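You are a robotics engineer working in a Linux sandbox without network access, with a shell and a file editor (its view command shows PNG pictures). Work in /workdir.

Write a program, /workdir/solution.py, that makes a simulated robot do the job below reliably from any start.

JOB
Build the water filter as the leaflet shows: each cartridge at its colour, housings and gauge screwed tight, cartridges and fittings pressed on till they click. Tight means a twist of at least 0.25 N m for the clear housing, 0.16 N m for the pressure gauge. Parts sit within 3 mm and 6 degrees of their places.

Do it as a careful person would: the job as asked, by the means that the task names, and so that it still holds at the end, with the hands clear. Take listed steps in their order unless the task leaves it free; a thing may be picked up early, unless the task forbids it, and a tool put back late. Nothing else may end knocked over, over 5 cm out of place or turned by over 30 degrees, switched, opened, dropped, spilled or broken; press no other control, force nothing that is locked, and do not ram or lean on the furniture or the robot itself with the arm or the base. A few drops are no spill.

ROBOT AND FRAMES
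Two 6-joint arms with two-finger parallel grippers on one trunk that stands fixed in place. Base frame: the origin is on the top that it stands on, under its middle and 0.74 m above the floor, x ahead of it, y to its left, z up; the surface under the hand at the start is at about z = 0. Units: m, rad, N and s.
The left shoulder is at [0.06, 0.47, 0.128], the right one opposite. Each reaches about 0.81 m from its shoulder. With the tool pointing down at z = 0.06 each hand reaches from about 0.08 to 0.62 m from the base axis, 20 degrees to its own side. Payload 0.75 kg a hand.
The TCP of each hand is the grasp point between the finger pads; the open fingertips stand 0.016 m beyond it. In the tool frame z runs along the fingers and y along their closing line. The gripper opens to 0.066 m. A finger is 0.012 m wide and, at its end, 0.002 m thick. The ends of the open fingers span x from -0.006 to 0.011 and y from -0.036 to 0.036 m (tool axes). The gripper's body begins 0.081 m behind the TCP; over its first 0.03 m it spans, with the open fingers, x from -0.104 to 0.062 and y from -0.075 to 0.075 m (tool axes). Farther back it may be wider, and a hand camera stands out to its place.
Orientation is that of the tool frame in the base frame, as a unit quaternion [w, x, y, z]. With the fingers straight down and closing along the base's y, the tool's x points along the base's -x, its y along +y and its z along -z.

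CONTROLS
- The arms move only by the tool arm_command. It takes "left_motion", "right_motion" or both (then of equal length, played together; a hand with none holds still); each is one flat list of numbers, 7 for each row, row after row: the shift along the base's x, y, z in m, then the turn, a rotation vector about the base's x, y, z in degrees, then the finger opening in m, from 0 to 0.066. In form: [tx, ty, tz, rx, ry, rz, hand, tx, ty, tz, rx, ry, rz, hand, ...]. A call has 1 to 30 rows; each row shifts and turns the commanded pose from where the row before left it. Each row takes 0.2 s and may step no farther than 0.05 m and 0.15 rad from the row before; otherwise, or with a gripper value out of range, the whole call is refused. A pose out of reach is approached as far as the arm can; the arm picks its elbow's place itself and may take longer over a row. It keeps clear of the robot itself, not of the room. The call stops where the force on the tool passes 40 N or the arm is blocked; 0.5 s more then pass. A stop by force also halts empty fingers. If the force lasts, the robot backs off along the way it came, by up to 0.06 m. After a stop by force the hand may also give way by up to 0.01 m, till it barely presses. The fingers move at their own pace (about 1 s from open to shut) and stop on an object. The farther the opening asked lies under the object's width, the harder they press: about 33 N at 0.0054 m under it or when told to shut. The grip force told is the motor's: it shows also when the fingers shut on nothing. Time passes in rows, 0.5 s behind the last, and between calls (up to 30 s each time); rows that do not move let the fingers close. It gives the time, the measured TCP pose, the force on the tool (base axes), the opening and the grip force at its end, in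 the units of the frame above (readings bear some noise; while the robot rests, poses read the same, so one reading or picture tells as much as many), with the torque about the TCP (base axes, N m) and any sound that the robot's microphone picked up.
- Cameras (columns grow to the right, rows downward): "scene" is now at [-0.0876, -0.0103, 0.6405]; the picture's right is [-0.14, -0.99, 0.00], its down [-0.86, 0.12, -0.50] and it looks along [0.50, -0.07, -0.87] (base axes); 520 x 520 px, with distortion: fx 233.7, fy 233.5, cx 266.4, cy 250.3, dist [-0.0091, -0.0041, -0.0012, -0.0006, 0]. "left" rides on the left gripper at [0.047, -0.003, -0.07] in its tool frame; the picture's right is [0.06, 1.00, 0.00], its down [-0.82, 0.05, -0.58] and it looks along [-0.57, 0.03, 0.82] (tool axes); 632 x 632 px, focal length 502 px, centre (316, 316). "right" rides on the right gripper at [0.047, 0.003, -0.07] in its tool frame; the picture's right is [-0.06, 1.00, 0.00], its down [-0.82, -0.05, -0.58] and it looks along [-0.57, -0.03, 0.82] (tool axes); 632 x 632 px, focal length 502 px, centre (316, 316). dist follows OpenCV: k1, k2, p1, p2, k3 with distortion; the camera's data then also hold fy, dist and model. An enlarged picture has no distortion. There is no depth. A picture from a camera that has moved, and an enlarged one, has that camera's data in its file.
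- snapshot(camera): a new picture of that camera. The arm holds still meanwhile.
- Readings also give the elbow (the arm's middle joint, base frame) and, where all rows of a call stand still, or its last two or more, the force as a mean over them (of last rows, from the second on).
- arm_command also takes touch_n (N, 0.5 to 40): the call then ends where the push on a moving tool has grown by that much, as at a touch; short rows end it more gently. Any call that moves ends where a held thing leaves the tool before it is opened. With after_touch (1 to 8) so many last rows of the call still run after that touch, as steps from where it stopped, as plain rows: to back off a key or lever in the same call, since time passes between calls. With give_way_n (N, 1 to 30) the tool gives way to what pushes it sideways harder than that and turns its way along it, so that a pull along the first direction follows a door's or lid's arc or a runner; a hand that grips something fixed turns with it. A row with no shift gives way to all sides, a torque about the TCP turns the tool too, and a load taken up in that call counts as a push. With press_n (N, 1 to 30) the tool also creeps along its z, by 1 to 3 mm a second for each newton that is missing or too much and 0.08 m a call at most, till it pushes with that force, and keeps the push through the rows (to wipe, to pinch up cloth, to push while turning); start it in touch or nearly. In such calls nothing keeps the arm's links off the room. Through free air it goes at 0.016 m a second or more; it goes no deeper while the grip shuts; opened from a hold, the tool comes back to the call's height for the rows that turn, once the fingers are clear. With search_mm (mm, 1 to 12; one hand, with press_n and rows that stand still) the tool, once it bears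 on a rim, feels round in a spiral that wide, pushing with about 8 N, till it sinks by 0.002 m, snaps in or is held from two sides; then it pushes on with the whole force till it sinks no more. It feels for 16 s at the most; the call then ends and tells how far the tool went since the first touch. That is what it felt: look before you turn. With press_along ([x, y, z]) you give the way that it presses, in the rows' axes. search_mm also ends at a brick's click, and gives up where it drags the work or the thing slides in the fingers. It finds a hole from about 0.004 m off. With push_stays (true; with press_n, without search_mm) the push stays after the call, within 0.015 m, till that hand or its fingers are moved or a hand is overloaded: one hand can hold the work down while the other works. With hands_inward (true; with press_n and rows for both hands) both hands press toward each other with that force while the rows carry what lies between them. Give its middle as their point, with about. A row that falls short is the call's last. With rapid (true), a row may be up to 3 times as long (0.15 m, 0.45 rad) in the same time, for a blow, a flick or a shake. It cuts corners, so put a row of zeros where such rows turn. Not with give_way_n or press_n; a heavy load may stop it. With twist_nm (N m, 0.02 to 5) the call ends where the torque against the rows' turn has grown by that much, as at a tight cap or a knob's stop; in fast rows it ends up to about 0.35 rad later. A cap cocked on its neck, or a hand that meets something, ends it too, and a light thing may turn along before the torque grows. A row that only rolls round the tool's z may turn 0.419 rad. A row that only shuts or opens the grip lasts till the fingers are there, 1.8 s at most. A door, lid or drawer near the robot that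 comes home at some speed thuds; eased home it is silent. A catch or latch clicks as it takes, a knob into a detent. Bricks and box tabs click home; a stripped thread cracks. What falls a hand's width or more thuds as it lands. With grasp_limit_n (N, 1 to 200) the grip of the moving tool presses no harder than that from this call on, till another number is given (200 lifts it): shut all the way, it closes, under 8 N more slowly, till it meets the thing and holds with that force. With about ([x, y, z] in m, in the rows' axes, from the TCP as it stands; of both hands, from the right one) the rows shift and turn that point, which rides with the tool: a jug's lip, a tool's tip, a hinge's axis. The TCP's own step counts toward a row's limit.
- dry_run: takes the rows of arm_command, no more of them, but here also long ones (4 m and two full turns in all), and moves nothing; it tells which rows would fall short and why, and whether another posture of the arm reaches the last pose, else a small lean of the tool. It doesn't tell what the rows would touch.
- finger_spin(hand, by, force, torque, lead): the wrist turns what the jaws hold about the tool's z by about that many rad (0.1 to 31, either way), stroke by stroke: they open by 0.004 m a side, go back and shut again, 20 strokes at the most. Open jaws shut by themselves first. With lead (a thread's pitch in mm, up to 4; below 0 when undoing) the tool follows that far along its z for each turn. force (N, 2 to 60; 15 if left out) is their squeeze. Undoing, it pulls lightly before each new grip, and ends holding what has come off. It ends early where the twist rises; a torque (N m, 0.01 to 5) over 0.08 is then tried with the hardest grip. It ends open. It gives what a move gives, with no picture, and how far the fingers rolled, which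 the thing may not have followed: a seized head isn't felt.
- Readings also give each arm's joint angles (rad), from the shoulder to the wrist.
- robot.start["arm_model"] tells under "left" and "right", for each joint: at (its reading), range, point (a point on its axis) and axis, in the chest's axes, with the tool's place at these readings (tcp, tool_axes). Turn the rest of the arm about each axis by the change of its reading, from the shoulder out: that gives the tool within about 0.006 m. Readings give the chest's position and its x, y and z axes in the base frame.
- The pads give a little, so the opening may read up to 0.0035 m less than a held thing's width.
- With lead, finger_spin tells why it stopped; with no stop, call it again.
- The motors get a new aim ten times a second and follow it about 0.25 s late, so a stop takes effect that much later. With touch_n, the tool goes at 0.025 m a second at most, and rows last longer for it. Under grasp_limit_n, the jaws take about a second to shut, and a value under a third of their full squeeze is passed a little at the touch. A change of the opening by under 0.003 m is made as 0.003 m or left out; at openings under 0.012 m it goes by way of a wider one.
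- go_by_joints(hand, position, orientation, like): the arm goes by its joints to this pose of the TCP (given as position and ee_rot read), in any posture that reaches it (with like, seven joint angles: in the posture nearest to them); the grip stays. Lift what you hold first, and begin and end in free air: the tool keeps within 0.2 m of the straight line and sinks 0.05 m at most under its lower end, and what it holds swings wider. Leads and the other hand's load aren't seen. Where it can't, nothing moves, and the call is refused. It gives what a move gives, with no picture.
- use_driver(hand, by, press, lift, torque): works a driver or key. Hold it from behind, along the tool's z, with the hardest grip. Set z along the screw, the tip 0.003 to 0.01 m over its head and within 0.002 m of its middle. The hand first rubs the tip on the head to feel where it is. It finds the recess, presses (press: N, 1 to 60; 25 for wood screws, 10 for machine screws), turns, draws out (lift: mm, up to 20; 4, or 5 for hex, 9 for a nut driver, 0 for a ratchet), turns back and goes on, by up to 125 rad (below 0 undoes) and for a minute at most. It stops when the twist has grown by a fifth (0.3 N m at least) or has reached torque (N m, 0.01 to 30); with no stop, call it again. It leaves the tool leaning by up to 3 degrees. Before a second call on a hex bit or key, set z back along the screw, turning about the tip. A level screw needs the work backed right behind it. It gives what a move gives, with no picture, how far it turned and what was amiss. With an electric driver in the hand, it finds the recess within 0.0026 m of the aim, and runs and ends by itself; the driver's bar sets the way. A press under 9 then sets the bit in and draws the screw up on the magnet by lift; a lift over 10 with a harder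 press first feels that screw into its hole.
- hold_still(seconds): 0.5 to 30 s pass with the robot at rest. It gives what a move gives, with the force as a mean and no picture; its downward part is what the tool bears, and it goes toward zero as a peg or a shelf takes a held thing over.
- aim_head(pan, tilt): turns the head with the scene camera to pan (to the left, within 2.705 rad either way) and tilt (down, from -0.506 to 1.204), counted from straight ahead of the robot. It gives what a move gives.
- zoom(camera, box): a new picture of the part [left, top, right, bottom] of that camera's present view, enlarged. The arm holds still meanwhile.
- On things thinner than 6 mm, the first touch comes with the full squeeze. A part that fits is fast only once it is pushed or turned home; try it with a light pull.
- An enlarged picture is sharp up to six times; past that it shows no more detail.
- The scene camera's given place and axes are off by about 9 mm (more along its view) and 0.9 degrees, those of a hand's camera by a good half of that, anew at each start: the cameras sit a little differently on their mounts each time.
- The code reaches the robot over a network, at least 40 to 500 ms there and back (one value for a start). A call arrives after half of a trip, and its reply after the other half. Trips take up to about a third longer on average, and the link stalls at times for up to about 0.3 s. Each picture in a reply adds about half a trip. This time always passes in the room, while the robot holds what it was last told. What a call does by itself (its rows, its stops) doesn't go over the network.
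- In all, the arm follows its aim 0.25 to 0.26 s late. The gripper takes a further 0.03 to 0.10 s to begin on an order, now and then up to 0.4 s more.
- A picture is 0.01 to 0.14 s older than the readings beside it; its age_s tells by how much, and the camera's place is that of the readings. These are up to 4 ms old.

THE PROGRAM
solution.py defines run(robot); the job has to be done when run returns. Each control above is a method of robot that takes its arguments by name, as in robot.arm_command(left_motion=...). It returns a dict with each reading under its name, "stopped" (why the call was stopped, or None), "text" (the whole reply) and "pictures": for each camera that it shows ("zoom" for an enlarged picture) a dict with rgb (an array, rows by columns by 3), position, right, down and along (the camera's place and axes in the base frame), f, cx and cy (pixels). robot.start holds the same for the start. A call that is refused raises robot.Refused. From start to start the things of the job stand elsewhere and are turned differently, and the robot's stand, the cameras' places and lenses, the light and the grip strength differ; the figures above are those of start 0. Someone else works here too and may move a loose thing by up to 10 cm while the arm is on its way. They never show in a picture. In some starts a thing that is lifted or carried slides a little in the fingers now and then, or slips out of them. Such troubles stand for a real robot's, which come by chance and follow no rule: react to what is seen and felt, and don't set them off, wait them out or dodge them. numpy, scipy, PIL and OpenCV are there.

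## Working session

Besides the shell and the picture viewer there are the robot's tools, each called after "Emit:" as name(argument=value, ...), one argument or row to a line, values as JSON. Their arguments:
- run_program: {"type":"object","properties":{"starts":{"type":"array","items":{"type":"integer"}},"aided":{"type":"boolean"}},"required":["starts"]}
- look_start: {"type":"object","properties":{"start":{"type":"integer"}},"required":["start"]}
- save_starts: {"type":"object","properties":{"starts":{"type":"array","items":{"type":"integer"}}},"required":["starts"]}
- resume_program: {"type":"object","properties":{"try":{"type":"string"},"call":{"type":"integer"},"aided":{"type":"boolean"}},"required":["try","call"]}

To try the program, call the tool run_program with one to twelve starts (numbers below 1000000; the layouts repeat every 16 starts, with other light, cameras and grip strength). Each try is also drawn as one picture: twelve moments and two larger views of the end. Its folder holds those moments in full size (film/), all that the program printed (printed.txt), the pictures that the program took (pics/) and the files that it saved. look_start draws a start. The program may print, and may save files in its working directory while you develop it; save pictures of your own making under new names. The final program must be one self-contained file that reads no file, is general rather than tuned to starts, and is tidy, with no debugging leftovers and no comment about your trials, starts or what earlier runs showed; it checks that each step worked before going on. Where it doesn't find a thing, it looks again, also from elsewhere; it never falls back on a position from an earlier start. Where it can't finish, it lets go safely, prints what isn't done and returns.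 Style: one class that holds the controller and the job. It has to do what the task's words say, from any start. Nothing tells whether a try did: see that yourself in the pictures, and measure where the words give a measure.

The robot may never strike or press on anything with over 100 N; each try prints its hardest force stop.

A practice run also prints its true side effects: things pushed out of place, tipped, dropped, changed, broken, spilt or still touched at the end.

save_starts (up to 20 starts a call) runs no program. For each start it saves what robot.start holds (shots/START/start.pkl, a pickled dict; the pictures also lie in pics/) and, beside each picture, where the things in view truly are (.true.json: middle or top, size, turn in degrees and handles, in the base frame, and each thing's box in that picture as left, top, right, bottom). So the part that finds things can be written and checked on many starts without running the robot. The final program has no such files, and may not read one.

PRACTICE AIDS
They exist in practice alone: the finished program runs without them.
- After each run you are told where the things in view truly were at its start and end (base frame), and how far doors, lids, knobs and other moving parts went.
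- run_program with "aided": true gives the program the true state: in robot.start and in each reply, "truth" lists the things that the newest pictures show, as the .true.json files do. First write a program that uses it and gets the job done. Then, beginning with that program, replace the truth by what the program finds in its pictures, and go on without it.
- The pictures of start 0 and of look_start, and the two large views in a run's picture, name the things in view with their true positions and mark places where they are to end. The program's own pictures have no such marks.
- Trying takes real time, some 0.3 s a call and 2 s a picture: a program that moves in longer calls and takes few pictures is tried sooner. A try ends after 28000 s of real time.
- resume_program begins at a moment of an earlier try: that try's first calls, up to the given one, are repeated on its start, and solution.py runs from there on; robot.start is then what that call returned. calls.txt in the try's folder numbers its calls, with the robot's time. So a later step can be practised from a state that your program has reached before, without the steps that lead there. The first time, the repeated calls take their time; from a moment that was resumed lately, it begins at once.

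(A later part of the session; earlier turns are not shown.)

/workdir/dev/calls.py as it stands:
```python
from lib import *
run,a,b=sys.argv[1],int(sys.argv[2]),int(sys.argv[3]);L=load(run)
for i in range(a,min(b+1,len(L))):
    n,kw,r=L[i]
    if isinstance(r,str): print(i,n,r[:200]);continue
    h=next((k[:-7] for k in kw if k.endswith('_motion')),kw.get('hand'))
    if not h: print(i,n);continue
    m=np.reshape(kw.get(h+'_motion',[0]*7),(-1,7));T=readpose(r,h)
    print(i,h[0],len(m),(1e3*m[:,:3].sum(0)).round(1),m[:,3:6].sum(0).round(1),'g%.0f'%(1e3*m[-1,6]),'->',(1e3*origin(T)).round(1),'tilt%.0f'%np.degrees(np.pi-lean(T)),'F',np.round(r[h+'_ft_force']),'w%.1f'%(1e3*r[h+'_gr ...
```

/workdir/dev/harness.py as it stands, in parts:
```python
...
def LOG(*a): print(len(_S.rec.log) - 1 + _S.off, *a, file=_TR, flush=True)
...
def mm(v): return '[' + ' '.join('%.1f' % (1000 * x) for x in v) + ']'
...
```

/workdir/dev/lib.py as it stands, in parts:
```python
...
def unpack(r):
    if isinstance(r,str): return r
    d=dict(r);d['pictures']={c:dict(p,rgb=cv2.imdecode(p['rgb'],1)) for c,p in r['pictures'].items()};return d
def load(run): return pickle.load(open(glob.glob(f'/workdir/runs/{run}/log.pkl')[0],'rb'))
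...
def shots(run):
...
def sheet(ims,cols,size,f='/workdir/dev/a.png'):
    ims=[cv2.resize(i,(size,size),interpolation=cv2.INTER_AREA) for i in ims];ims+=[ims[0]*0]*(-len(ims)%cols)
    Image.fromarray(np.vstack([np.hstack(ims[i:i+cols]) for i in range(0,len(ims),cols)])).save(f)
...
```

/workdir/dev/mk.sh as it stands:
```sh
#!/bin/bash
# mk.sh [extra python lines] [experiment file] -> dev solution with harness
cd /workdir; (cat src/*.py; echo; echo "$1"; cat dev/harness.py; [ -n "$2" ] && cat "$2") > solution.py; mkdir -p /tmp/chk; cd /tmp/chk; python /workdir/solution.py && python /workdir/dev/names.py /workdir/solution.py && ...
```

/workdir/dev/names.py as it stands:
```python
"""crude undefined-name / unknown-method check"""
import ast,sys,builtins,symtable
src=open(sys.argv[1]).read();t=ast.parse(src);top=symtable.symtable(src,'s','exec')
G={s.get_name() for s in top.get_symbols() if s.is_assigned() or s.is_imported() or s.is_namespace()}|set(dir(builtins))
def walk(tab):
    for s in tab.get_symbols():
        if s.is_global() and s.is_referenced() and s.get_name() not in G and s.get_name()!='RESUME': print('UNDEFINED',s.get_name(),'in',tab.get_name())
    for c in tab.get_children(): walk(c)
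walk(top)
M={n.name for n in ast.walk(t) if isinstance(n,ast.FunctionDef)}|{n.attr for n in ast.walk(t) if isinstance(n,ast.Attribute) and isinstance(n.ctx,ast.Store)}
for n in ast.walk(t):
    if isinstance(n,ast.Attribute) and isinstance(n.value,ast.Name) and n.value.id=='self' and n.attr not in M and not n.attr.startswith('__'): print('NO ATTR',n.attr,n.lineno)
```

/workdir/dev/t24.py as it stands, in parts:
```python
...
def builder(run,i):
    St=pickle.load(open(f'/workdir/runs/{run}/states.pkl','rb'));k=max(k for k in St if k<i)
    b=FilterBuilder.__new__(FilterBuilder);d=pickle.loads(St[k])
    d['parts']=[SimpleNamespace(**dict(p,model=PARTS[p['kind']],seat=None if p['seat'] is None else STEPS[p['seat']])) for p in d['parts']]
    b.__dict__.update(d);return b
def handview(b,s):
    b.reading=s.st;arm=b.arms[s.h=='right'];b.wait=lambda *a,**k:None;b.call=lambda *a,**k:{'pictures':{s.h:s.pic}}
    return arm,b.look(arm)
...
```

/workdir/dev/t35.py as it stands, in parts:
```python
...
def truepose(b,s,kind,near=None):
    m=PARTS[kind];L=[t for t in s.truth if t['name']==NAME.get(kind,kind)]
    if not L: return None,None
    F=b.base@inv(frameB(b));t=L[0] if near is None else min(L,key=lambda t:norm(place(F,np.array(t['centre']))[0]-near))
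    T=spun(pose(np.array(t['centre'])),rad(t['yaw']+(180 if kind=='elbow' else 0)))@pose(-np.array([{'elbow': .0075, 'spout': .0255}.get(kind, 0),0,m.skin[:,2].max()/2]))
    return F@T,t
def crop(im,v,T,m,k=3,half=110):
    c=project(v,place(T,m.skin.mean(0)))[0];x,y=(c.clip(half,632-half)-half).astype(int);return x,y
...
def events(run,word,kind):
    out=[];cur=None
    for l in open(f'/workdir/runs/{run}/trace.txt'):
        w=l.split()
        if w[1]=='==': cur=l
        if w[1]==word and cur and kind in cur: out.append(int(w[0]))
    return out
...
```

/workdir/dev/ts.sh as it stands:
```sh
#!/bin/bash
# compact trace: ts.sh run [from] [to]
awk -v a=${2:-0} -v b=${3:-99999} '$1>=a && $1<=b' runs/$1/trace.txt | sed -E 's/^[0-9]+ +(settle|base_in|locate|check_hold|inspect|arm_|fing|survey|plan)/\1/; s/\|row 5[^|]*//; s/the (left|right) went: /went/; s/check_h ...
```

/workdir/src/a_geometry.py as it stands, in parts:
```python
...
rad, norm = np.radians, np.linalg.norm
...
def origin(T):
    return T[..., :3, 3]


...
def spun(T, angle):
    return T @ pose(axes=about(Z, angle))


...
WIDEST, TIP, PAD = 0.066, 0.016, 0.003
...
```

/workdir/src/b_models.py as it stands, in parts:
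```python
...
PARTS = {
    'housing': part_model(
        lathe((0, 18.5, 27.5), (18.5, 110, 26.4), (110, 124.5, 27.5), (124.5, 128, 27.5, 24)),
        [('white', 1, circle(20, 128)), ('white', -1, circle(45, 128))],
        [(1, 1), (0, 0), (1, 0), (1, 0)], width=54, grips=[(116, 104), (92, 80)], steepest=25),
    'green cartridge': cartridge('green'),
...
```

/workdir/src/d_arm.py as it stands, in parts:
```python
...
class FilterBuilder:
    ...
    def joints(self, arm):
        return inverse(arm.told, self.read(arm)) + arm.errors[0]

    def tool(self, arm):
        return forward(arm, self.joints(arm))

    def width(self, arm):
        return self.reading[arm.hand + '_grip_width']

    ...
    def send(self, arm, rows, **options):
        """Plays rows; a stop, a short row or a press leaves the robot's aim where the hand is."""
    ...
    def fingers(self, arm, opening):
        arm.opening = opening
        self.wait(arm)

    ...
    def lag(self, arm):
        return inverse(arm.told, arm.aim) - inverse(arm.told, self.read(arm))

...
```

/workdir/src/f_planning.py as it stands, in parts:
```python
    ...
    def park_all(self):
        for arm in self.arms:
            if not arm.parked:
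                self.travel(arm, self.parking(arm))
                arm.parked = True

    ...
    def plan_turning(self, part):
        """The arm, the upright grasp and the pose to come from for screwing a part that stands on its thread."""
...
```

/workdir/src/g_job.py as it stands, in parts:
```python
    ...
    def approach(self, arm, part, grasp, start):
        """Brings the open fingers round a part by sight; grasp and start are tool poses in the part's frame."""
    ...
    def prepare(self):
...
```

View /workdir/runs/032_start9/film.png

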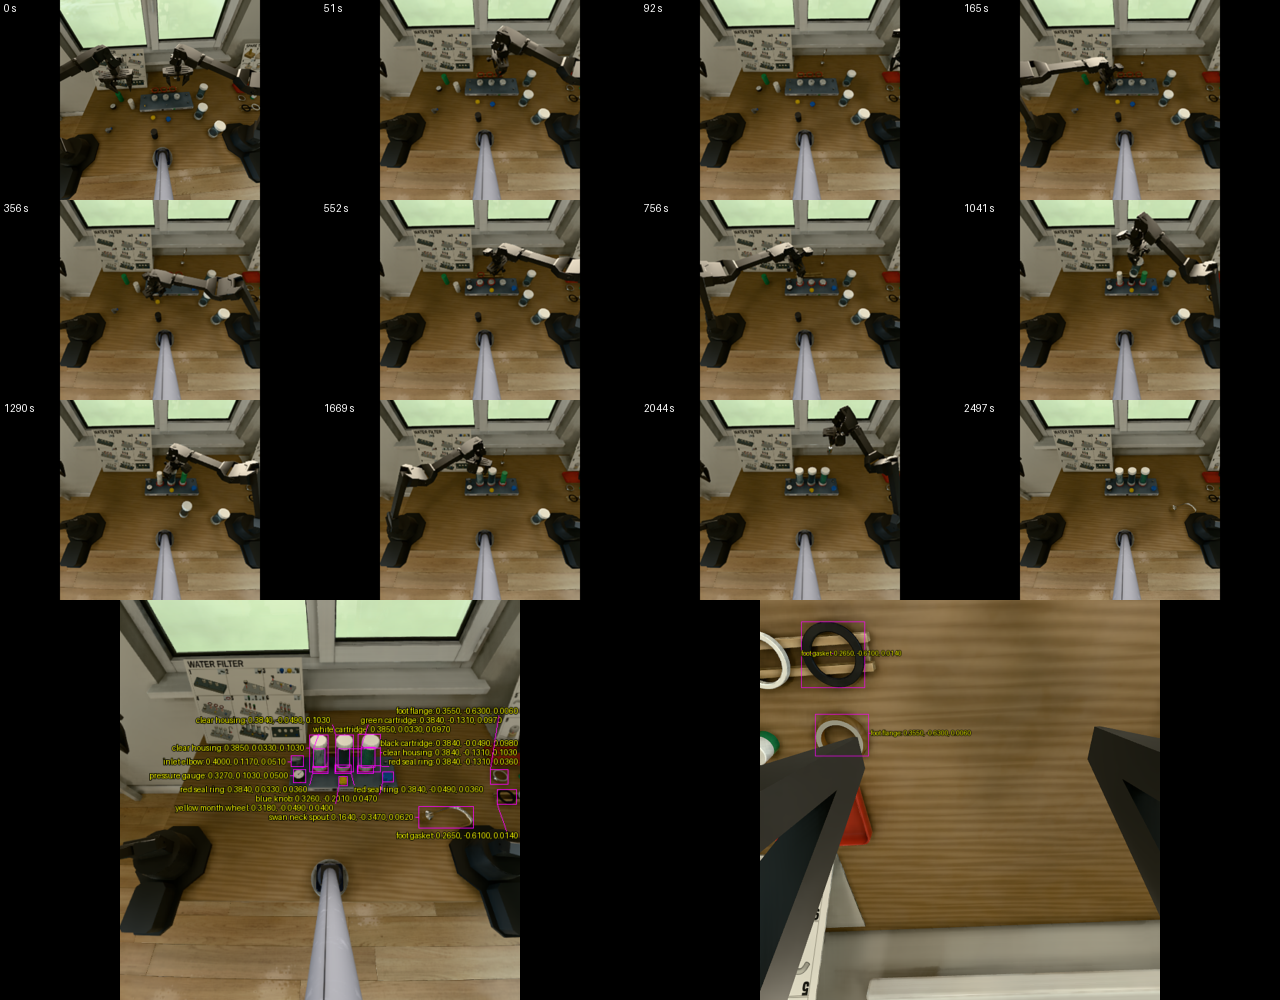

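```bash
cd /workdir; cat > dev/x4.py <<'EOF'

def roll(self, arm, angle, step=0.41, **options):
    count = int(np.ceil(abs(angle) / step))
    row = [0, 0, 0, *np.degrees(arm.aim[:3, 2] * angle / count), arm.opening]
    arm.aim = spun(arm.aim, angle)
    return self.send(arm, [row] * count, **options)
def state(self, arm, tag):
    r = self.reading; T = self.tool(arm)
    LOG(tag, 'q6 %.1f lag %.2f tq %.3f' % (np.degrees(arm.side * self.joints(arm)[5]), np.degrees(arm.side * self.lag(arm)[5]), T[:3, 2] @ r[arm.hand + '_wrist_torque']),
        'p', mm(origin(T) - _S.g), 'F', r[arm.hand + '_ft_force'], 'w', self.width(arm), r[arm.hand + '_grip_force'], 't%.0f' % r['t'])
    return T[:3, 2] @ r[arm.hand + '_wrist_torque']
def build(self):
    self.prepare(); self.park_all()
    part = [p for p in self.parts if p.seat and not p.done][0]
    arm, grasp, start = self.plan_turning(part)
    self.approach(arm, part, grasp, start)
    _S.g = origin(part.T @ grasp); state(self, arm, 'in')
    for stroke in range(5):
        roll(self, arm, -rad(158) - arm.side * self.joints(arm)[5]); state(self, arm, 'back')
        self.fingers(arm, 0); state(self, arm, 'shut')
        tq = 0
        while arm.side * self.joints(arm)[5] < rad(140):
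            r = roll(self, arm, (0.8 if stroke < 2 else 0.1), step=0.4 if stroke < 2 else 0.05); tq = state(self, arm, 'turn')
            if 'crack' in r['text'] or tq > 2.5: LOG(r['text']); return
        self.fingers(arm, WIDEST); state(self, arm, 'open')
FilterBuilder.build = build
EOF
dev/mk.sh "RESUME=('032_start9',632)" dev/x4.py; sed -n 628,636p runs/032_start9/calls.txt | cut -c1-200
```

```text
1525 /workdir/solution.py
628 1144.0 s arm_command
629 1145.4 s arm_command
630 1146.8 s arm_command
631 1147.8 s arm_command
632 1147.9 s snapshot
633 1153.2 s arm_command
634 1157.3 s arm_command
635 1158.3 s arm_command
636 1158.4 s snapshot
```

Emit:
resume_program(
  try="032_start9",
  call=632,
  aided=true,
)

```text
start 9: the program ran to its end; ended at 1374 s after 196 calls; force stops 0; side effects: wf housing2 is still touched; picture: runs/034_start9/film.png
truly, at the start (base frame, m): red seal ring middle [0.486, 0.029, 0.015], turned -89.0 degrees; red seal ring middle [0.487, -0.043, 0.015], turned -89.0 degrees; red seal ring middle [0.488, -0.115, 0.015], turned -89.0 degrees; white cartridge middle [0.342, 0.193, 0.044], turned 75.0 degrees; clear housing middle [0.114, -0.312, 0.064], turned 28.0 degrees; black cartridge middle [0.121, 0.038, 0.044], turned 140.0 degrees; clear housing middle [0.235, -0.257, 0.064], turned 157.0 degrees; green cartridge middle [0.415, 0.29, 0.044], turned 49.0 degrees; clear housing middle [0.397, -0.314, 0.064], turned 159.0 degrees; inlet elbow middle [0.176, 0.322, 0.018], turned 107.0 degrees; blue knob middle [0.221, -0.052, 0.014], turned 113.0 degrees; swan neck spout middle [0.632, -0.164, 0.07], turned -23.0 degrees; yellow month wheel middle [0.245, 0.048, 0.007], turned -1.0 degrees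; pressure gauge middle [0.344, 0.331, 0.017], turned 131.0 degrees; filter base middle [0.365, -0.05, 0.035], turned -90.0 degrees; ring rest middle [0.487, -0.043, 0.006], turned -89.0 degrees
truly, at the end (base frame, m): red seal ring middle [0.335, -0.18, 0.036], turned 121.0 degrees; red seal ring middle [0.341, -0.098, 0.036], turned -63.0 degrees; red seal ring middle [0.349, -0.016, 0.036], turned -52.0 degrees; white cartridge middle [0.349, -0.016, 0.097], turned 53.0 degrees; clear housing middle [0.114, -0.312, 0.064], turned 28.0 degrees; black cartridge middle [0.342, -0.098, 0.098], turned 143.0 degrees; clear housing middle [0.159, -0.123, 0.064], turned 175.0 degrees; green cartridge middle [0.335, -0.179, 0.097], turned -29.0 degrees; clear housing middle [0.342, -0.098, 0.103], turned -20.0 degrees; inlet elbow middle [0.371, 0.066, 0.051], turned -95.0 degrees; blue knob middle [0.272, -0.244, 0.047], turned 85.0 degrees; swan neck spout middle [0.632, -0.164, 0.07], turned -23.0 degrees; yellow month wheel middle [0.276, -0.092, 0.04], turned -11.0 degrees; pressure gauge middle [0.297, 0.059, 0.05], turned 94.0 degrees; filter base middle [0.322, -0.096, 0.035], turned -95.0 degrees; ring rest middle [0.488, -0.039, 0.006], turned -89.0 degrees
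cpu 1
```

```bash
cd /workdir; cat runs/034_start9/trace.txt | awk 'NR<30 || NR%4==0' | cut -c1-130
```

```text
636   locate err[-3.4 -2.7 -0.4] lean0/0 q0.53
639   settle [0.2 0.8 0.9]
639 in q6 0.5 lag 0.03 tq -0.030 p [-0.1 0.6 1.0] F [0.4, 0.4, 1.5] w 0.066 0.1 t1162
640 back q6 -157.7 lag -0.27 tq -0.032 p [2.3 -1.4 -2.5] F [0.1, 0.6, 1.2] w 0.066 0.1 t1164
641 shut q6 -158.0 lag -0.02 tq 0.008 p [0.1 1.4 -2.8] F [1.3, 2.0, 2.3] w 0.0522 32.8 t1166
642 turn q6 -113.2 lag 1.06 tq -0.054 p [-0.5 4.8 -3.3] F [2.5, 5.4, 6.3] w 0.0522 32.9 t1167
643 turn q6 -67.9 lag 1.55 tq -0.104 p [1.4 6.9 -3.9] F [12.4, 16.5, 7.3] w 0.052 32.6 t1168
644 turn q6 -21.2 lag 0.73 tq -0.082 p [4.8 7.0 -4.5] F [13.3, 17.8, 2.4] w 0.052 32.5 t1169
645 turn q6 25.1 lag 0.25 tq -0.002 p [6.9 4.7 -5.1] F [11.9, 15.8, -0.4] w 0.052 32.8 t1170
646 turn q6 71.1 lag 0.14 tq -0.017 p [6.1 1.3 -5.4] F [8.0, 10.2, 0.5] w 0.052 32.2 t1171
647 turn q6 117.1 lag -0.04 tq -0.020 p [4.6 -0.8 -6.2] F [0.5, 0.2, 0.1] w 0.052 32.0 t1172
648 turn q6 162.5 lag 0.39 tq -0.075 p [1.9 -0.7 -6.7] F [-0.2, -1.2, 0.3] w 0.052 32.1 t1173
649 open q6 163.1 lag -0.26 tq 0.017 p [1.4 -1.5 -3.7] F [-0.6, 0.5, 0.6] w 0.066 0.0 t1174
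650 back q6 -157.9 lag -0.37 tq -0.009 p [1.5 -1.6 -2.6] F [-4.0, -4.1, -1.8] w 0.066 0.0 t1178
651 shut q6 -158.0 lag -0.23 tq 0.017 p [-0.4 0.9 -2.9] F [1.5, 1.9, 7.6] w 0.0536 32.8 t1179
652 turn q6 -113.2 lag 0.76 tq -0.083 p [-1.0 4.2 -3.4] F [4.0, 7.8, 4.0] w 0.0536 31.9 t1180
653 turn q6 -67.7 lag 1.14 tq -0.080 p [1.0 7.0 -4.2] F [10.9, 15.2, 7.6] w 0.0537 33.2 t1181
654 turn q6 -21.5 lag 0.73 tq -0.079 p [4.4 6.9 -4.7] F [13.7, 18.1, 6.3] w 0.0536 32.1 t1182
655 turn q6 24.6 lag 0.47 tq -0.042 p [7.1 4.6 -4.9] F [14.4, 17.5, 6.3] w 0.0536 33.0 t1183
656 turn q6 70.7 lag 0.21 tq -0.026 p [6.2 0.7 -5.4] F [6.5, 6.8, 0.3] w 0.0536 32.5 t1184
657 turn q6 116.6 lag 0.13 tq -0.031 p [4.8 -1.4 -5.7] F [0.4, 0.2, 0.9] w 0.0536 32.4 t1185
658 turn q6 162.0 lag 0.61 tq -0.059 p [1.5 -1.3 -6.2] F [-3.7, -4.3, 0.5] w 0.0536 33.2 t1186
659 open q6 162.6 lag -0.02 tq 0.000 p [1.8 -1.2 -5.1] F [-3.8, -4.9, -2.5] w 0.0655 0.1 t1188
660 back q6 -157.4 lag -0.59 tq -0.009 p [1.4 -1.9 -2.6] F [-3.7, -6.0, -1.9] w 0.0655 0.1 t1191
661 shut q6 -157.8 lag -0.21 tq 0.020 p [-0.6 0.6 -2.8] F [-3.8, -5.1, -0.5] w 0.0539 32.5 t1192
662 turn q6 -152.9 lag 0.65 tq -0.083 p [-0.7 1.0 -2.8] F [-3.4, -4.9, -0.8] w 0.0539 33.3 t1194
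663 turn q6 -147.2 lag 0.65 tq -0.042 p [-0.6 1.4 -2.8] F [-1.2, -0.3, 1.5] w 0.0539 33.0 t1194
664 turn q6 -141.5 lag 0.70 tq -0.068 p [-0.7 1.8 -2.8] F [-0.7, -0.1, 1.6] w 0.0539 33.1 t1196
665 turn q6 -135.8 lag 0.65 tq -0.071 p [-0.8 2.2 -3.0] F [1.8, 4.0, 6.9] w 0.0539 32.7 t1197
668 turn q6 -118.7 lag 0.83 tq -0.082 p [-0.6 3.4 -3.1] F [3.2, 6.4, 4.1] w 0.0539 32.6 t1200
672 turn q6 -95.9 lag 0.90 tq -0.015 p [-0.5 4.9 -3.6] F [6.5, 10.1, 6.5] w 0.0539 33.3 t1204
676 turn q6 -73.3 lag 1.25 tq -0.135 p [0.6 5.5 -4.1] F [5.8, 7.5, -0.2] w 0.0539 32.4 t1208
680 turn q6 -50.4 lag 1.27 tq -0.108 p [2.0 6.3 -4.5] F [7.4, 10.8, 0.2] w 0.0539 32.6 t1212
684 turn q6 -27.1 lag 0.89 tq -0.084 p [3.5 6.1 -4.6] F [9.2, 11.6, -0.3] w 0.0539 32.4 t1216
688 turn q6 -4.0 lag 0.69 tq -0.019 p [4.9 5.4 -4.7] F [8.6, 12.4, 0.0] w 0.0539 33.2 t1220
692 turn q6 19.0 lag 0.55 tq -0.053 p [5.5 3.7 -4.8] F [9.2, 11.9, 0.0] w 0.0539 33.0 t1224
696 turn q6 41.8 lag 0.76 tq -0.004 p [5.7 2.3 -5.0] F [7.8, 9.6, -1.0] w 0.0539 33.3 t1228
700 turn q6 65.2 lag 0.26 tq -0.028 p [5.6 0.5 -5.3] F [6.5, 8.1, -0.2] w 0.0539 32.9 t1232
704 turn q6 88.2 lag 0.13 tq 0.012 p [5.2 -0.6 -5.5] F [-1.1, -2.6, -0.9] w 0.0537 32.3 t1236
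708 turn q6 108.3 lag 2.92 tq -0.395 p [4.4 -1.6 -5.7] F [1.6, 0.1, -0.2] w 0.0537 33.1 t1240
712 turn q6 127.7 lag 6.52 tq -0.999 p [2.1 2.0 -5.6] F [2.2, 0.9, -1.6] w 0.0537 32.8 t1244
716 open q6 151.2 lag 0.19 tq 0.005 p [1.3 -0.7 -5.8] F [-1.8, -3.7, -1.3] w 0.066 0.1 t1248
720 turn q6 -155.2 lag 8.90 tq -1.332 p [1.7 1.1 -3.5] F [5.9, 3.4, 7.2] w 0.0537 32.4 t1255
724 turn q6 -132.9 lag 9.43 tq -1.310 p [3.1 0.4 -4.2] F [4.3, 0.5, 2.2] w 0.0539 33.2 t1259
728 turn q6 -104.3 lag 3.81 tq -0.429 p [14.5 -7.0 -3.8] F [6.9, 1.0, 1.3] w 0.0479 27.4 t1264
732 turn q6 -80.2 lag 2.57 tq -0.271 p [16.9 -19.9 -4.2] F [-2.8, -13.0, 7.2] w 0.0355 29.7 t1270
735 turn q6 -62.3 lag 0.00 tq 0.029 p [19.0 -23.5 -1.8] F [1.1, 1.2, 0.6] w 0.0 22.7 t1275
739 turn q6 -39.4 lag 0.00 tq -0.018 p [19.5 -24.8 0.6] F [-3.5, -3.5, -1.8] w 0.0 22.5 t1279
743 turn q6 -16.7 lag 0.24 tq -0.053 p [20.2 -24.7 1.1] F [2.2, 1.8, 5.1] w 0.0 23.3 t1283
747 turn q6 6.1 lag 0.31 tq 0.032 p [19.3 -24.8 0.1] F [-4.5, -6.5, -2.6] w 0.0 22.6 t1287
751 turn q6 29.1 lag 0.20 tq -0.003 p [19.4 -23.9 0.4] F [0.5, 0.9, -0.4] w 0.0 22.9 t1291
755 turn q6 51.3 lag 0.94 tq -0.068 p [18.4 -25.7 0.5] F [-3.4, -5.4, 2.8] w 0.0 23.0 t1296
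759 turn q6 74.3 lag 0.86 tq -0.019 p [18.9 -27.8 2.0] F [-8.5, -11.0, -0.3] w 0.0 23.6 t1300
763 turn q6 97.8 lag 0.31 tq -0.057 p [20.8 -27.4 2.2] F [-5.3, -8.0, -1.0] w 0.0 23.4 t1304
767 turn q6 120.0 lag 0.98 tq -0.049 p [21.6 -26.6 0.7] F [-1.3, -2.3, 2.7] w 0.0 23.0 t1308
771 turn q6 142.7 lag 1.21 tq -0.149 p [20.0 -29.2 -0.2] F [-8.5, -10.6, -1.0] w 0.0 23.7 t1312
775 turn q6 -152.4 lag 0.79 tq -0.036 p [19.0 -23.2 0.3] F [2.4, 1.6, 2.4] w 0.0 25.5 t1319
779 turn q6 -129.7 lag 1.03 tq -0.030 p [19.0 -24.2 -3.4] F [-3.5, -4.0, -2.3] w 0.0 25.4 t1324
783 turn q6 -106.4 lag 0.69 tq 0.020 p [20.0 -22.5 -8.4] F [4.9, 5.5, 2.1] w 0.0 26.0 t1328
787 turn q6 -83.5 lag 0.68 tq -0.002 p [19.8 -23.6 -10.4] F [0.3, 1.3, -1.9] w 0.0 26.0 t1332
791 turn q6 -60.7 lag 0.82 tq 0.031 p [19.7 -24.2 -10.3] F [-1.3, -1.0, -2.5] w 0.0 25.9 t1336
795 turn q6 -37.5 lag 0.50 tq -0.021 p [19.3 -23.5 -6.9] F [1.7, 2.4, 0.2] w 0.0 25.9 t1340
799 turn q6 -14.6 lag 0.51 tq 0.013 p [19.0 -24.4 -4.9] F [-3.3, -2.8, -2.8] w 0.0 26.6 t1344
803 turn q6 8.6 lag 0.22 tq -0.018 p [18.9 -24.5 -1.6] F [-1.5, -4.3, -1.3] w 0.0 26.3 t1348
807 turn q6 31.4 lag 0.43 tq -0.001 p [19.6 -23.5 1.1] F [1.2, 1.3, 1.4] w 0.0 25.9 t1352
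811 turn q6 54.2 lag 0.45 tq -0.004 p [19.0 -24.1 0.7] F [-5.0, -4.6, -1.9] w 0.0 26.1 t1356
815 turn q6 77.1 lag 0.50 tq 0.008 p [18.0 -23.9 -0.2] F [-1.1, -2.0, -0.8] w 0.0 24.8 t1360
819 turn q6 100.1 lag 0.44 tq -0.011 p [17.8 -23.5 1.2] F [-3.6, -4.0, -1.8] w 0.0 25.6 t1364
823 turn q6 122.8 lag 0.62 tq -0.001 p [18.2 -22.5 0.7] F [1.1, 2.2, 1.4] w 0.0 25.6 t1368
827 turn q6 145.6 lag 0.77 tq 0.003 p [18.2 -22.7 -1.4] F [2.7, 3.5, 2.0] w 0.0 25.9 t1372
```

```bash
cd /workdir; awk '$1>=704 && $1<=728' runs/034_start9/trace.txt | cut -c1-130; ls -la --time-style=full-iso runs/034_start9 | head -20
```

```text
704 turn q6 88.2 lag 0.13 tq 0.012 p [5.2 -0.6 -5.5] F [-1.1, -2.6, -0.9] w 0.0537 32.3 t1236
705 turn q6 93.8 lag 0.27 tq -0.025 p [4.8 -0.9 -5.4] F [2.9, 2.4, 0.4] w 0.0537 32.8 t1237
706 turn q6 99.5 lag 0.29 tq -0.003 p [4.5 -1.4 -5.5] F [2.6, 1.9, -0.5] w 0.0537 32.7 t1238
707 turn q6 104.3 lag 1.26 tq -0.130 p [4.6 -1.4 -5.7] F [0.6, -1.2, -0.1] w 0.0537 32.5 t1239
708 turn q6 108.3 lag 2.92 tq -0.395 p [4.4 -1.6 -5.7] F [1.6, 0.1, -0.2] w 0.0537 33.1 t1240
709 turn q6 111.7 lag 5.29 tq -0.819 p [4.2 -1.7 -5.7] F [-1.9, -5.5, -1.0] w 0.0537 32.2 t1241
710 turn q6 114.0 lag 8.72 tq -1.332 p [4.1 -1.7 -5.7] F [2.9, -2.8, 0.3] w 0.0537 32.6 t1242
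711 turn q6 121.7 lag 6.75 tq -1.059 p [2.2 0.8 -5.8] F [2.1, 0.0, -0.8] w 0.0539 33.0 t1243
712 turn q6 127.7 lag 6.52 tq -0.999 p [2.1 2.0 -5.6] F [2.2, 0.9, -1.6] w 0.0537 32.8 t1244
713 turn q6 131.2 lag 8.68 tq -1.247 p [1.9 2.7 -5.9] F [3.4, 1.4, 0.0] w 0.0537 32.6 t1245
714 turn q6 136.8 lag 8.82 tq -1.319 p [1.6 4.2 -5.6] F [8.1, 6.8, 0.0] w 0.054 32.9 t1246
715 turn q6 144.3 lag 7.11 tq -1.044 p [-0.0 5.6 -5.8] F [9.5, 10.6, 5.4] w 0.0534 31.3 t1247
716 open q6 151.2 lag 0.19 tq 0.005 p [1.3 -0.7 -5.8] F [-1.8, -3.7, -1.3] w 0.066 0.1 t1248
717 back q6 -157.8 lag -0.04 tq -0.051 p [1.8 -1.0 -3.2] F [-0.6, -1.0, -0.7] w 0.066 0.1 t1252
718 shut q6 -158.0 lag 0.14 tq 0.065 p [1.7 1.1 -3.4] F [-1.9, -2.3, -0.3] w 0.0536 32.3 t1253
719 turn q6 -158.0 lag 5.87 tq -0.795 p [1.7 1.1 -3.4] F [3.7, 2.8, 2.1] w 0.0536 33.0 t1254
720 turn q6 -155.2 lag 8.90 tq -1.332 p [1.7 1.1 -3.5] F [5.9, 3.4, 7.2] w 0.0537 32.4 t1255
721 turn q6 -149.9 lag 9.33 tq -1.338 p [2.5 1.4 -3.7] F [5.1, 2.1, 1.5] w 0.0539 33.3 t1256
722 turn q6 -142.3 lag 7.42 tq -1.009 p [4.2 0.8 -3.7] F [5.0, 2.3, 3.5] w 0.0539 33.1 t1257
723 turn q6 -137.9 lag 8.74 tq -1.191 p [3.2 0.6 -4.1] F [6.5, 5.0, 6.9] w 0.0537 33.1 t1258
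724 turn q6 -132.9 lag 9.43 tq -1.310 p [3.1 0.4 -4.2] F [4.3, 0.5, 2.2] w 0.0539 33.2 t1259
725 turn q6 -125.8 lag 8.13 tq -1.119 p [6.4 -0.1 -3.8] F [7.8, 4.3, 3.9] w 0.0532 32.0 t1260
726 turn q6 -117.7 lag 5.73 tq -0.769 p [9.5 -1.8 -3.9] F [10.0, 6.0, 5.3] w 0.0522 28.3 t1261
727 turn q6 -111.1 lag 4.82 tq -0.639 p [12.4 -4.0 -3.8] F [7.8, 5.4, 4.4] w 0.0503 28.8 t1263
728 turn q6 -104.3 lag 3.81 tq -0.429 p [14.5 -7.0 -3.8] F [6.9, 1.0, 1.3] w 0.0479 27.4 t1264
total 3212
drwxr-xr-x  4 agent agent    4096 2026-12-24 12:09:46.385300941 +0000 .
drwxr-xr-x 81 agent agent    4096 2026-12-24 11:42:13.213375183 +0000 ..
-rw-r--r--  1 agent agent   19515 1970-01-01 00:00:00.000000000 +0000 calls.txt
-rw-r--r--  1 agent agent    5932 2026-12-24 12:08:47.980289806 +0000 events.pkl
drwxr-xr-x  2 agent agent    4096 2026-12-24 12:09:46.365300941 +0000 film
-rw-r--r--  1 agent agent 1057831 1970-01-01 00:00:00.000000000 +0000 film.png
-rw-r--r--  1 agent agent 2071094 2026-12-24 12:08:47.977303564 +0000 log.pkl
drwxr-xr-x  2 agent agent    4096 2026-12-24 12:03:48.826327651 +0000 pics
-rw-r--r--  1 agent agent       6 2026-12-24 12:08:47.980289806 +0000 printed.txt
-rw-r--r--  1 agent agent   79374 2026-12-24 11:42:13.219808265 +0000 solution.py
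-rw-r--r--  1 agent agent       5 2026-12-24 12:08:47.980235296 +0000 states.pkl
-rw-r--r--  1 agent agent   17883 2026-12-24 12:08:47.958620281 +0000 trace.txt
```

```bash
cd /workdir/dev; cat > t46.py <<'EOF'
from lib import *
A=load('032_start9');B=load('034_start9')
for a,b in ((632,0),(633,1),(634,2),(635,3),(636,4)):
    for n,kw,r in (A[a],B[b]):
        print(n,{k:r.get(k) for k in('t','right_position','right_ee_rot')},[(t['centre']) for t in r.get('truth') or [] if 'base' in t['name'] or 'hous' in t['name']],[np.round(p['position'],4) for p in r['pictures'].values()])
ims=[unpack(A[636][2])['pictures']['right']['rgb'],unpack(B[4][2])['pictures']['right']['rgb']]
sheet(ims,2,500)
EOF
python t46.py; diff <(sed -n '/def camera_pose/,/def viewpoints\|def look_at/p' ../runs/032_start9/solution.py) <(sed -n '/def camera_pose/,/def viewpoints/p' ../solution.py)
```

```text
snapshot {'t': None, 'right_position': None, 'right_ee_rot': None} [[0.114, -0.312, 0.064], [0.159, -0.123, 0.064], [0.385, -0.05, 0.111], [0.365, -0.05, 0.035]] [array([ 0.3311, -0.0992,  0.2729])]
start {'t': 1147.9, 'right_position': [0.3743, -0.0567, 0.2135], 'right_ee_rot': [0.089, -0.385, 0.917, 0.052]} [[0.114, -0.312, 0.064], [0.159, -0.123, 0.064], [0.385, -0.05, 0.111], [0.365, -0.05, 0.035]] [array([ 0.3313, -0.0993,  0.2727])]
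arm_command {'t': 1153.2, 'right_position': [0.2507, -0.4806, 0.2818], 'right_ee_rot': [0.023, -0.008, 1.0, 0.019]} [[0.114, -0.312, 0.064], [0.159, -0.123, 0.064], [0.385, -0.05, 0.111]] []
arm_command {'t': 1151.9, 'right_position': [0.2504, -0.4804, 0.2817], 'right_ee_rot': [0.024, -0.006, 1.0, 0.018]} [[0.114, -0.312, 0.064], [0.159, -0.123, 0.064], [0.385, -0.05, 0.111]] []
arm_command {'t': 1157.3, 'right_position': [0.3814, -0.0587, 0.2123], 'right_ee_rot': [0.054, -0.442, 0.894, 0.047]} [[0.114, -0.312, 0.064], [0.159, -0.123, 0.064], [0.385, -0.05, 0.111], [0.365, -0.05, 0.035]] []
arm_command {'t': 1155.8, 'right_position': [0.3821, -0.0595, 0.2126], 'right_ee_rot': [0.053, -0.442, 0.894, 0.046]} [[0.114, -0.312, 0.064], [0.159, -0.123, 0.064], [0.385, -0.05, 0.111], [0.365, -0.05, 0.035]] []
arm_command {'t': 1158.3, 'right_position': [0.3815, -0.0586, 0.2124], 'right_ee_rot': [0.054, -0.442, 0.894, 0.047]} [[0.114, -0.312, 0.064], [0.159, -0.123, 0.064], [0.385, -0.05, 0.111], [0.365, -0.05, 0.035]] []
arm_command {'t': 1156.8, 'right_position': [0.3823, -0.0591, 0.2123], 'right_ee_rot': [0.053, -0.442, 0.894, 0.046]} [[0.114, -0.312, 0.064], [0.159, -0.123, 0.064], [0.385, -0.05, 0.111], [0.365, -0.05, 0.035]] []
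snapshot {'t': None, 'right_position': None, 'right_ee_rot': None} [[0.114, -0.312, 0.064], [0.159, -0.123, 0.064], [0.385, -0.05, 0.111], [0.365, -0.05, 0.035]] [array([ 0.3471, -0.1033,  0.2757])]
snapshot {'t': None, 'right_position': None, 'right_ee_rot': None} [[0.114, -0.312, 0.064], [0.159, -0.123, 0.064], [0.385, -0.05, 0.111], [0.365, -0.05, 0.035]] [array([ 0.3481, -0.1037,  0.2755])]
4c4
<         return forward(true, view.joints + errors[0]) @ nudged(view.mount, errors[1])
---
>         return forward(true, view.joints + errors[0]) @ view.mount @ nudged(np.eye(4), errors[1])
20c20
<     def look_at(self, arm, target, yaw, tilt, height):
---
>     def viewpoints(self, arm, targets, yaws, tilts, heights):
```

```bash
cd /workdir; for s in 0 3 5 6 9 13; do dev/ts.sh 032_start$s | grep -E "== (elbow)" | cut -c1-420; done; grep -n "pop" runs/032_start6/trace.txt; grep -h "left the tool" runs/03[12]*/trace.txt | cut -c1-150; dev/ts.sh 032_start6 | grep "black" | cut -c1-330 | head -3
```

```text
167 == elbow t398 plan left elbow at [0.155 0.298] tilt0 c0.6 loc [0.7 -0.4 0.8] L0/0 dyaw0.4 q0.76 s[-0.8 0.9 0.0] hold [0.8 2.5 0.7] L0/1 dyaw0.0 w0.0237 q0.65 B[1.1 3.9 1.3] q0.57 s[-0.0 0.5 1.2] hold [0.9 2.5 0.9] L1/1 dyaw0.7 w0.0237 q0.64 hold [1.0 2.4 1.3] L0/0 dyaw0.3 w0.0237 q0.60 B[1.1 3.4 1.4] q0.55 s[-0.3 -0.7 -0.3] hold [1.0 2.4 0.6] L4/5 dyaw1.2 w0.0237 q0.60 hold [1.1 2.3 0.7] L0/1 dyaw0.9 w0.0237 q0.5
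216 == elbow t439 plan left elbow at [0.084 0.209] tilt0 c0.6 loc [0.1 1.3 0.3] L0/0 dyaw-0.3 q0.77 s[-0.0 0.2 0.4] hold [0.6 2.4 1.0] L0/1 dyaw-0.7 w0.0236 q0.56 B[0.5 4.1 0.9] q0.56 s[-0.2 0.1 0.0] hold [0.7 2.7 0.6] L1/1 dyaw-0.6 w0.0236 q0.57 hold [0.6 2.5 1.2] L0/0 dyaw-0.6 w0.0236 q0.56 B[0.7 2.4 1.0] q0.79 s[-0.2 0.6 0.2] hold [0.8 2.4 0.6] L6/6 dyaw-0.2 w0.0234 q0.56 hold [1.1 1.8 0.6] L1/0 dyaw-0.2 w0.0234 q
183 == elbow t394 plan left elbow at [0.158 0.31 ] tilt0 c0.6 loc [-1.2 -2.6 2.9] L0/0 dyaw0.6 q0.70 s[0.0 -0.8 0.0] hold [-2.3 -3.9 -0.5] L1/1 dyaw0.5 w0.0238 q0.51 B[-3.1 -3.5 0.5] q0.69 s[-0.2 0.1 -0.7] hold [-2.5 -3.4 0.2] L1/2 dyaw0.3 w0.0238 q0.56 snap B[-2.9 -3.2 -0.0] q0.77 inspect rel[-0.2 0.0 0.6] [-3.1 -4.3 0.4] L0/0 dyaw-0.2 yaw-0.2 q0.63 
85:273     arm_ heard: pop
174     arm_ row 1 (left hand): the held thing left the tool; the commanded pose is now the measured one
187     arm_ row 1 (left hand): the held thing left the tool; the commanded pose is now the measured one
129     arm_ heard: thud|row 10 (right hand): the held thing left the tool; the commanded pose is now the measured one
129 SETBACK the right arm stopped: stopped in row 10 (right hand): the held thing left the tool; the commanded pose is now the measured one
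109     arm_ row 5 (right hand): the held thing left the tool; the commanded pose is now the measured one
109 SETBACK the right arm stopped: stopped in row 5 (right hand): the held thing left the tool; the commanded pose is now the measured one
427 == black cartridge t776 plan left black cartridge at [0.088 0.328] tilt0 c0.0 loc [0.6 0.3 0.1] L0/0 q0.78 left hand out of reach, approached as far as the arm can: row 4 (row 4: the arm would meet the 434 SETBACK the left arm stopped: out of reach 
434 == black cartridge t788 plan left black cartridge at [0.089 0.329] tilt0 c0.1 loc [0.8 0.7 0.1] L0/0 q0.79 left hand out of reach, approached as far as the arm can: row 4 (row 4: the arm would meet the 442 SETBACK the left arm stopped: out of reach 
442 == black cartridge t800 plan left black cartridge at [0.089 0.33 ] tilt0 c0.1 loc [0.5 0.5 0.1] L0/0 q0.79 left hand out of reach, approached as far as the arm can: row 4 (row 4: the arm would meet the 450 SETBACK the left arm stopped: out of reach 
```

```bash
cd /workdir/dev; python calls.py 032_start9 783 806 | cut -c1-200
```

```text
783 zoom
784 r 30 [254.2 182.  -32.9] [-12.3 -10.5 127.5] g32 -> [ 501.5 -300.8  241.9] tilt8 F [-5. -2. -1.] w31.6  
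785 r 16 [ 66.7 136.3 -72. ] [-10.   -6.2  59. ] g32 -> [ 570.7 -164.1  167.9] tilt12 F [-5. -3. -2.] w31.6  
786 r 2 [0. 0. 0.] [0. 0. 0.] g32 -> [ 570.8 -164.   168. ] tilt12 F [-5. -2. -2.] w31.6  
787 snapshot
788 r 8 [  22.1    3.  -101.6] [ 1.4 -2.2 -3. ] g32 -> [ 589.4 -160.1   67.3] tilt14 F [-4. -3. -0.] w31.6  
789 r 6 [15.7  5.5  1.9] [ 0.6 -1.3 -1. ] g32 -> [ 605.4 -154.2   67.2] tilt16 F [-7. -4. -1.] w31.6  
790 r 4 [-1.2 -1.3 -5. ] [-0.4  0.3  0. ] g32 -> [ 604.3 -155.2   57.9] tilt15 F [4. 2. 1.] w31.6  
791 r 6 [1.7 0.6 9.3] [ 0.2 -0.4 -0.1] g32 -> [ 606.5 -155.6   71.5] tilt16 F [-6. -5. -2.] w31.6  
792 r 6 [-2.8  0.5 -8.9] [0.1 0.8 0.1] g32 -> [ 605.3 -155.    61.5] tilt15 F [4. 3. 1.] w31.6  
793 r 4 [0.8 0.5 5.9] [ 0.2 -0.2 -0.1] g32 -> [ 605.4 -154.7   68.7] tilt15 F [-7. -4. -1.] w31.6  
794 r 4 [-1.2 -0.9 -6.3] [-0.3  0.3  0.1] g32 -> [ 603.5 -155.7   54.5] tilt14 F [ 0.  0. -0.] w31.6  
795 r 9 [ 3.3  2.1 27.4] [ 1.2 -2.5  0.3] g32 -> [ 606.5 -155.1   71.5] tilt16 F [ 1.  1. -0.] w31.6  
796 r 6 [-3.3 -0.4 -9.5] [-0.2  1.   0.1] g32 -> [ 604.3 -155.5   65.2] tilt15 F [10.  4.  0.] w31.6  
797 r 1 [0. 0. 0.] [0 0 0] g0 -> [ 603.6 -155.3   66.1] tilt15 F [ 5.  4. -1.] w7.9  
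798 r 6 [ 0.1  0.1 10.9] [-0.3  0.5 -0.1] g0 -> [ 604.7 -154.3   89.9] tilt16 F [-6. -3. -2.] w7.9  
799 r 9 [-49.7 -30.8 153.1] [ 0.5 -1.3  0.4] g0 -> [ 560.4 -181.   228.3] tilt16 F [ 2.  2. -2.] w7.9  
800 r 22 [-382.5 -137.7  -46. ] [  -3.1   19.5 -109.3] g0 -> [ 175.7 -320.5  206.6] tilt11 F [2. 2. 0.] w7.9  
801 r 8 [  12.5   19.5 -126. ] [-4.   2.7 -1.2] g0 -> [ 186.9 -302.    83.2] tilt15 F [0. 0. 0.] w7.9  
802 r 2 [0. 0. 0.] [0 0 0] g0 -> [ 186.8 -302.2   83. ] tilt15 F [ 0.  0. -1.] w7.9  
803 snapshot
804 r 5 [  2.8   4.9 -12.4] [-1.7  0.6  0.3] g0 -> [ 187.4 -301.5   69.3] tilt17 F [-3. -4.  5.] w7.9  
805 r 4 [ 0.7  2.5 -3.7] [ 1.2 -0.5 -0. ] g0 -> [ 189.2 -297.9   68.5] tilt16 F [-3. -3. 18.] w7.9  
806 r 1 [0. 0. 0.] [0. 0. 0.] g32 -> [ 190.7 -295.3   66.8] tilt15 F [ 0. -0.  1.] w31.9  
```

```bash
cd /workdir; dev/ts.sh 032_start6 | grep -E "== (elbow)" | cut -c1-1500; cd dev; python calls.py 032_start6 262 280 | cut -c1-220; python calls.py 032_start6 430 434 | cut -c1-220; python - <<'EOF'
from lib import *
L=load('032_start6');print([l for l in L[434][2]['text'].split('\n') if 'reach' in l or 'joint' in l or 'elbow' in l])
EOF
```

```text
216 == elbow t439 plan left elbow at [0.084 0.209] tilt0 c0.6 loc [0.1 1.3 0.3] L0/0 dyaw-0.3 q0.77 s[-0.0 0.2 0.4] hold [0.6 2.4 1.0] L0/1 dyaw-0.7 w0.0236 q0.56 B[0.5 4.1 0.9] q0.56 s[-0.2 0.1 0.0] hold [0.7 2.7 0.6] L1/1 dyaw-0.6 w0.0236 q0.57 hold [0.6 2.5 1.2] L0/0 dyaw-0.6 w0.0236 q0.56 B[0.7 2.4 1.0] q0.79 s[-0.2 0.6 0.2] hold [0.8 2.4 0.6] L6/6 dyaw-0.2 w0.0234 q0.56 hold [1.1 1.8 0.6] L1/0 dyaw-0.2 w0.0234 q0.55 B[1.1 2.0 0.8] q0.80 s[0.3 0.7 0.3] went[-0.0023, 0.0027, -0.0131]|row 12 (left hand): it sank and bears again, or is held from two sides; the commanded pose is n hold [1.6 5.7 -2.3] L9/4 dyaw-0.1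 w0.0229 q0.50 snap pop B[0.6 2.1 0.6] q0.92 inspect rel[0.1 0.1 1.8] [0.4 3.6 0.7] L0/0 dyaw-0.1 yaw6.9 q0.59 
262 snapshot
263 l 5 [ -2.3  -1.  -18.6] [1.4 0.8 0.2] g0 -> [302.9 166.   75.1] tilt5 F [ 0. -1.  1.] w23.4  
264 l 4 [-1.1 -0.7 -5.1] [-0.8 -0.2  0.4] g0 -> [301.3 164.2  69.5] tilt5 F [-0.  1.  2.] w23.4  
265 l 3 [ 0.6  2.4 -0.2] [ 0.7 -0.2 -0.4] g0 -> [301.  166.2  67.7] tilt5 F [ 0. -0.  0.] w23.4  
266 l 4 [ 2.9 -2.7  3.8] [-0.3 -0.5 -0.1] g0 -> [301.6 167.3  67.6] tilt4 F [-1.  3. -2.] w23.4  
267 l 3 [-0.  -2.   1.6] [-0.4  0.2  0.2] g0 -> [302.4 166.3  69.7] tilt4 F [-2.  2. -1.] w23.4  
268 l 12 [0. 0. 0.] [0 0 0] g0 -> [302.3 165.4  54.5] tilt5 F [-1.  2.  2.] w22.9 {'press_n': 5, 'press_along': [0, 0, -1], 'search_mm': 3} stopped in row 12 (left hand): it sank and bears again, or is held fro
269 l 5 [0. 0. 0.] [0 0 0] g0 -> [302.3 165.4  54.6] tilt5 F [-1.  2.  3.] w22.9 {'press_n': 1, 'press_along': [0, 0, -1]} 
270 l 2 [0. 0. 0.] [0 0 0] g0 -> [302.3 165.4  54.7] tilt5 F [-0.  1.  2.] w22.9  
271 snapshot
272 l 12 [0. 0. 0.] [0 0 0] g0 -> [302.3 164.6  51.6] tilt6 F [-9. 12. 25.] w22.6 {'press_n': 25, 'press_along': [0, 0, -1]} 
273 l 5 [0. 0. 0.] [0 0 0] g0 -> [301.8 164.7  53.2] tilt6 F [-1.  1. -1.] w22.6 {'press_n': 1, 'press_along': [0, 0, -1]} 
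274 l 1 [0. 0. 0.] [0. 0. 0.] g49 -> [301.8 164.7  53.2] tilt5 F [-1.  2. -0.] w48.6  
275 l 6 [ 1.4  0.5 20.7] [-0.7 -0.4  0. ] g49 -> [301.  166.9  64.3] tilt5 F [ 0.  1. -2.] w48.6  
276 l 4 [-0.3  4.2 42.8] [-1.  -0.1 -0.3] g49 -> [301.1 170.5 107.7] tilt6 F [ 0. -1. -3.] w48.6  
277 l 2 [0. 0. 0.] [0. 0. 0.] g49 -> [301.2 170.4 108.1] tilt6 F [-1. -0. -3.] w48.6  
278 snapshot
279 l 22 [-66.6 334.4 160.2] [  4.6  -6.9 -77.7] g49 -> [238.7 501.1 274.3] tilt3 F [ 0.  0. -2.] w48.6  
280 zoom
430 zoom
431 l 14 [-141.  -166.6 -148.2] [  2.5   0.1 -43.4] g60 -> [ 94.5 337.3 131.6] tilt2 F [1. 0. 2.] w59.9  
432 l 2 [0. 0. 0.] [0. 0. 0.] g60 -> [ 94.3 337.3 131.3] tilt2 F [1. 0. 0.] w59.9  
433 snapshot
434 l 5 [  0.5   1.9 -57.3] [-0.1  0.2  0.3] g60 -> [ 95.8 337.6  82.9] tilt2 F [-0.  1.  1.] w59.9  
['left_joint angles: [1.3, -0.627, 0.0, 2.623, 0.005, 1.187, 0.597]', 'left_elbow: [0.026, 0.5931, 0.4058]', "left hand out of reach, approached as far as the arm can: row 4 (row 4: the arm would meet the robot's body; short by 0.004 m and 0.0 rad)", 'right_joint angles: [-0.115, -0.574, 0.0, 1.936, 0.028, 1.772, -0.087]', 'right_elbow: [-0.0521, -0.4569, 0.412]', "left joints allow a turn about the tool's z of: [1.047, 0.0]"]
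```

```bash
cd /workdir/dev; cat > t47.py <<'EOF'
from t35 import *
ims=[]
for run in ('032_start0','032_start3','032_start6','032_start9'):
    S={s.i:s for s in shots(run)}
    for word in('locate','check_hold','inspect'):
        for i in events(run,word,'knob')[:1]:
            s=S[i];b=builder(run,i);arm,v=handview(b,s);T,t=truepose(b,s,'knob')
            x,y=crop(None,v,T,PARTS['knob'],half=110);im=(255*(s.pic['rgb']/255.)**.7).astype('u1')[y:y+220,x:x+220]
            ims.append(cv2.resize(im,None,fx=2,fy=2,interpolation=cv2.INTER_CUBIC))
sheet(ims,4,330)
EOF
python t47.py
```

```text
(no output)
```

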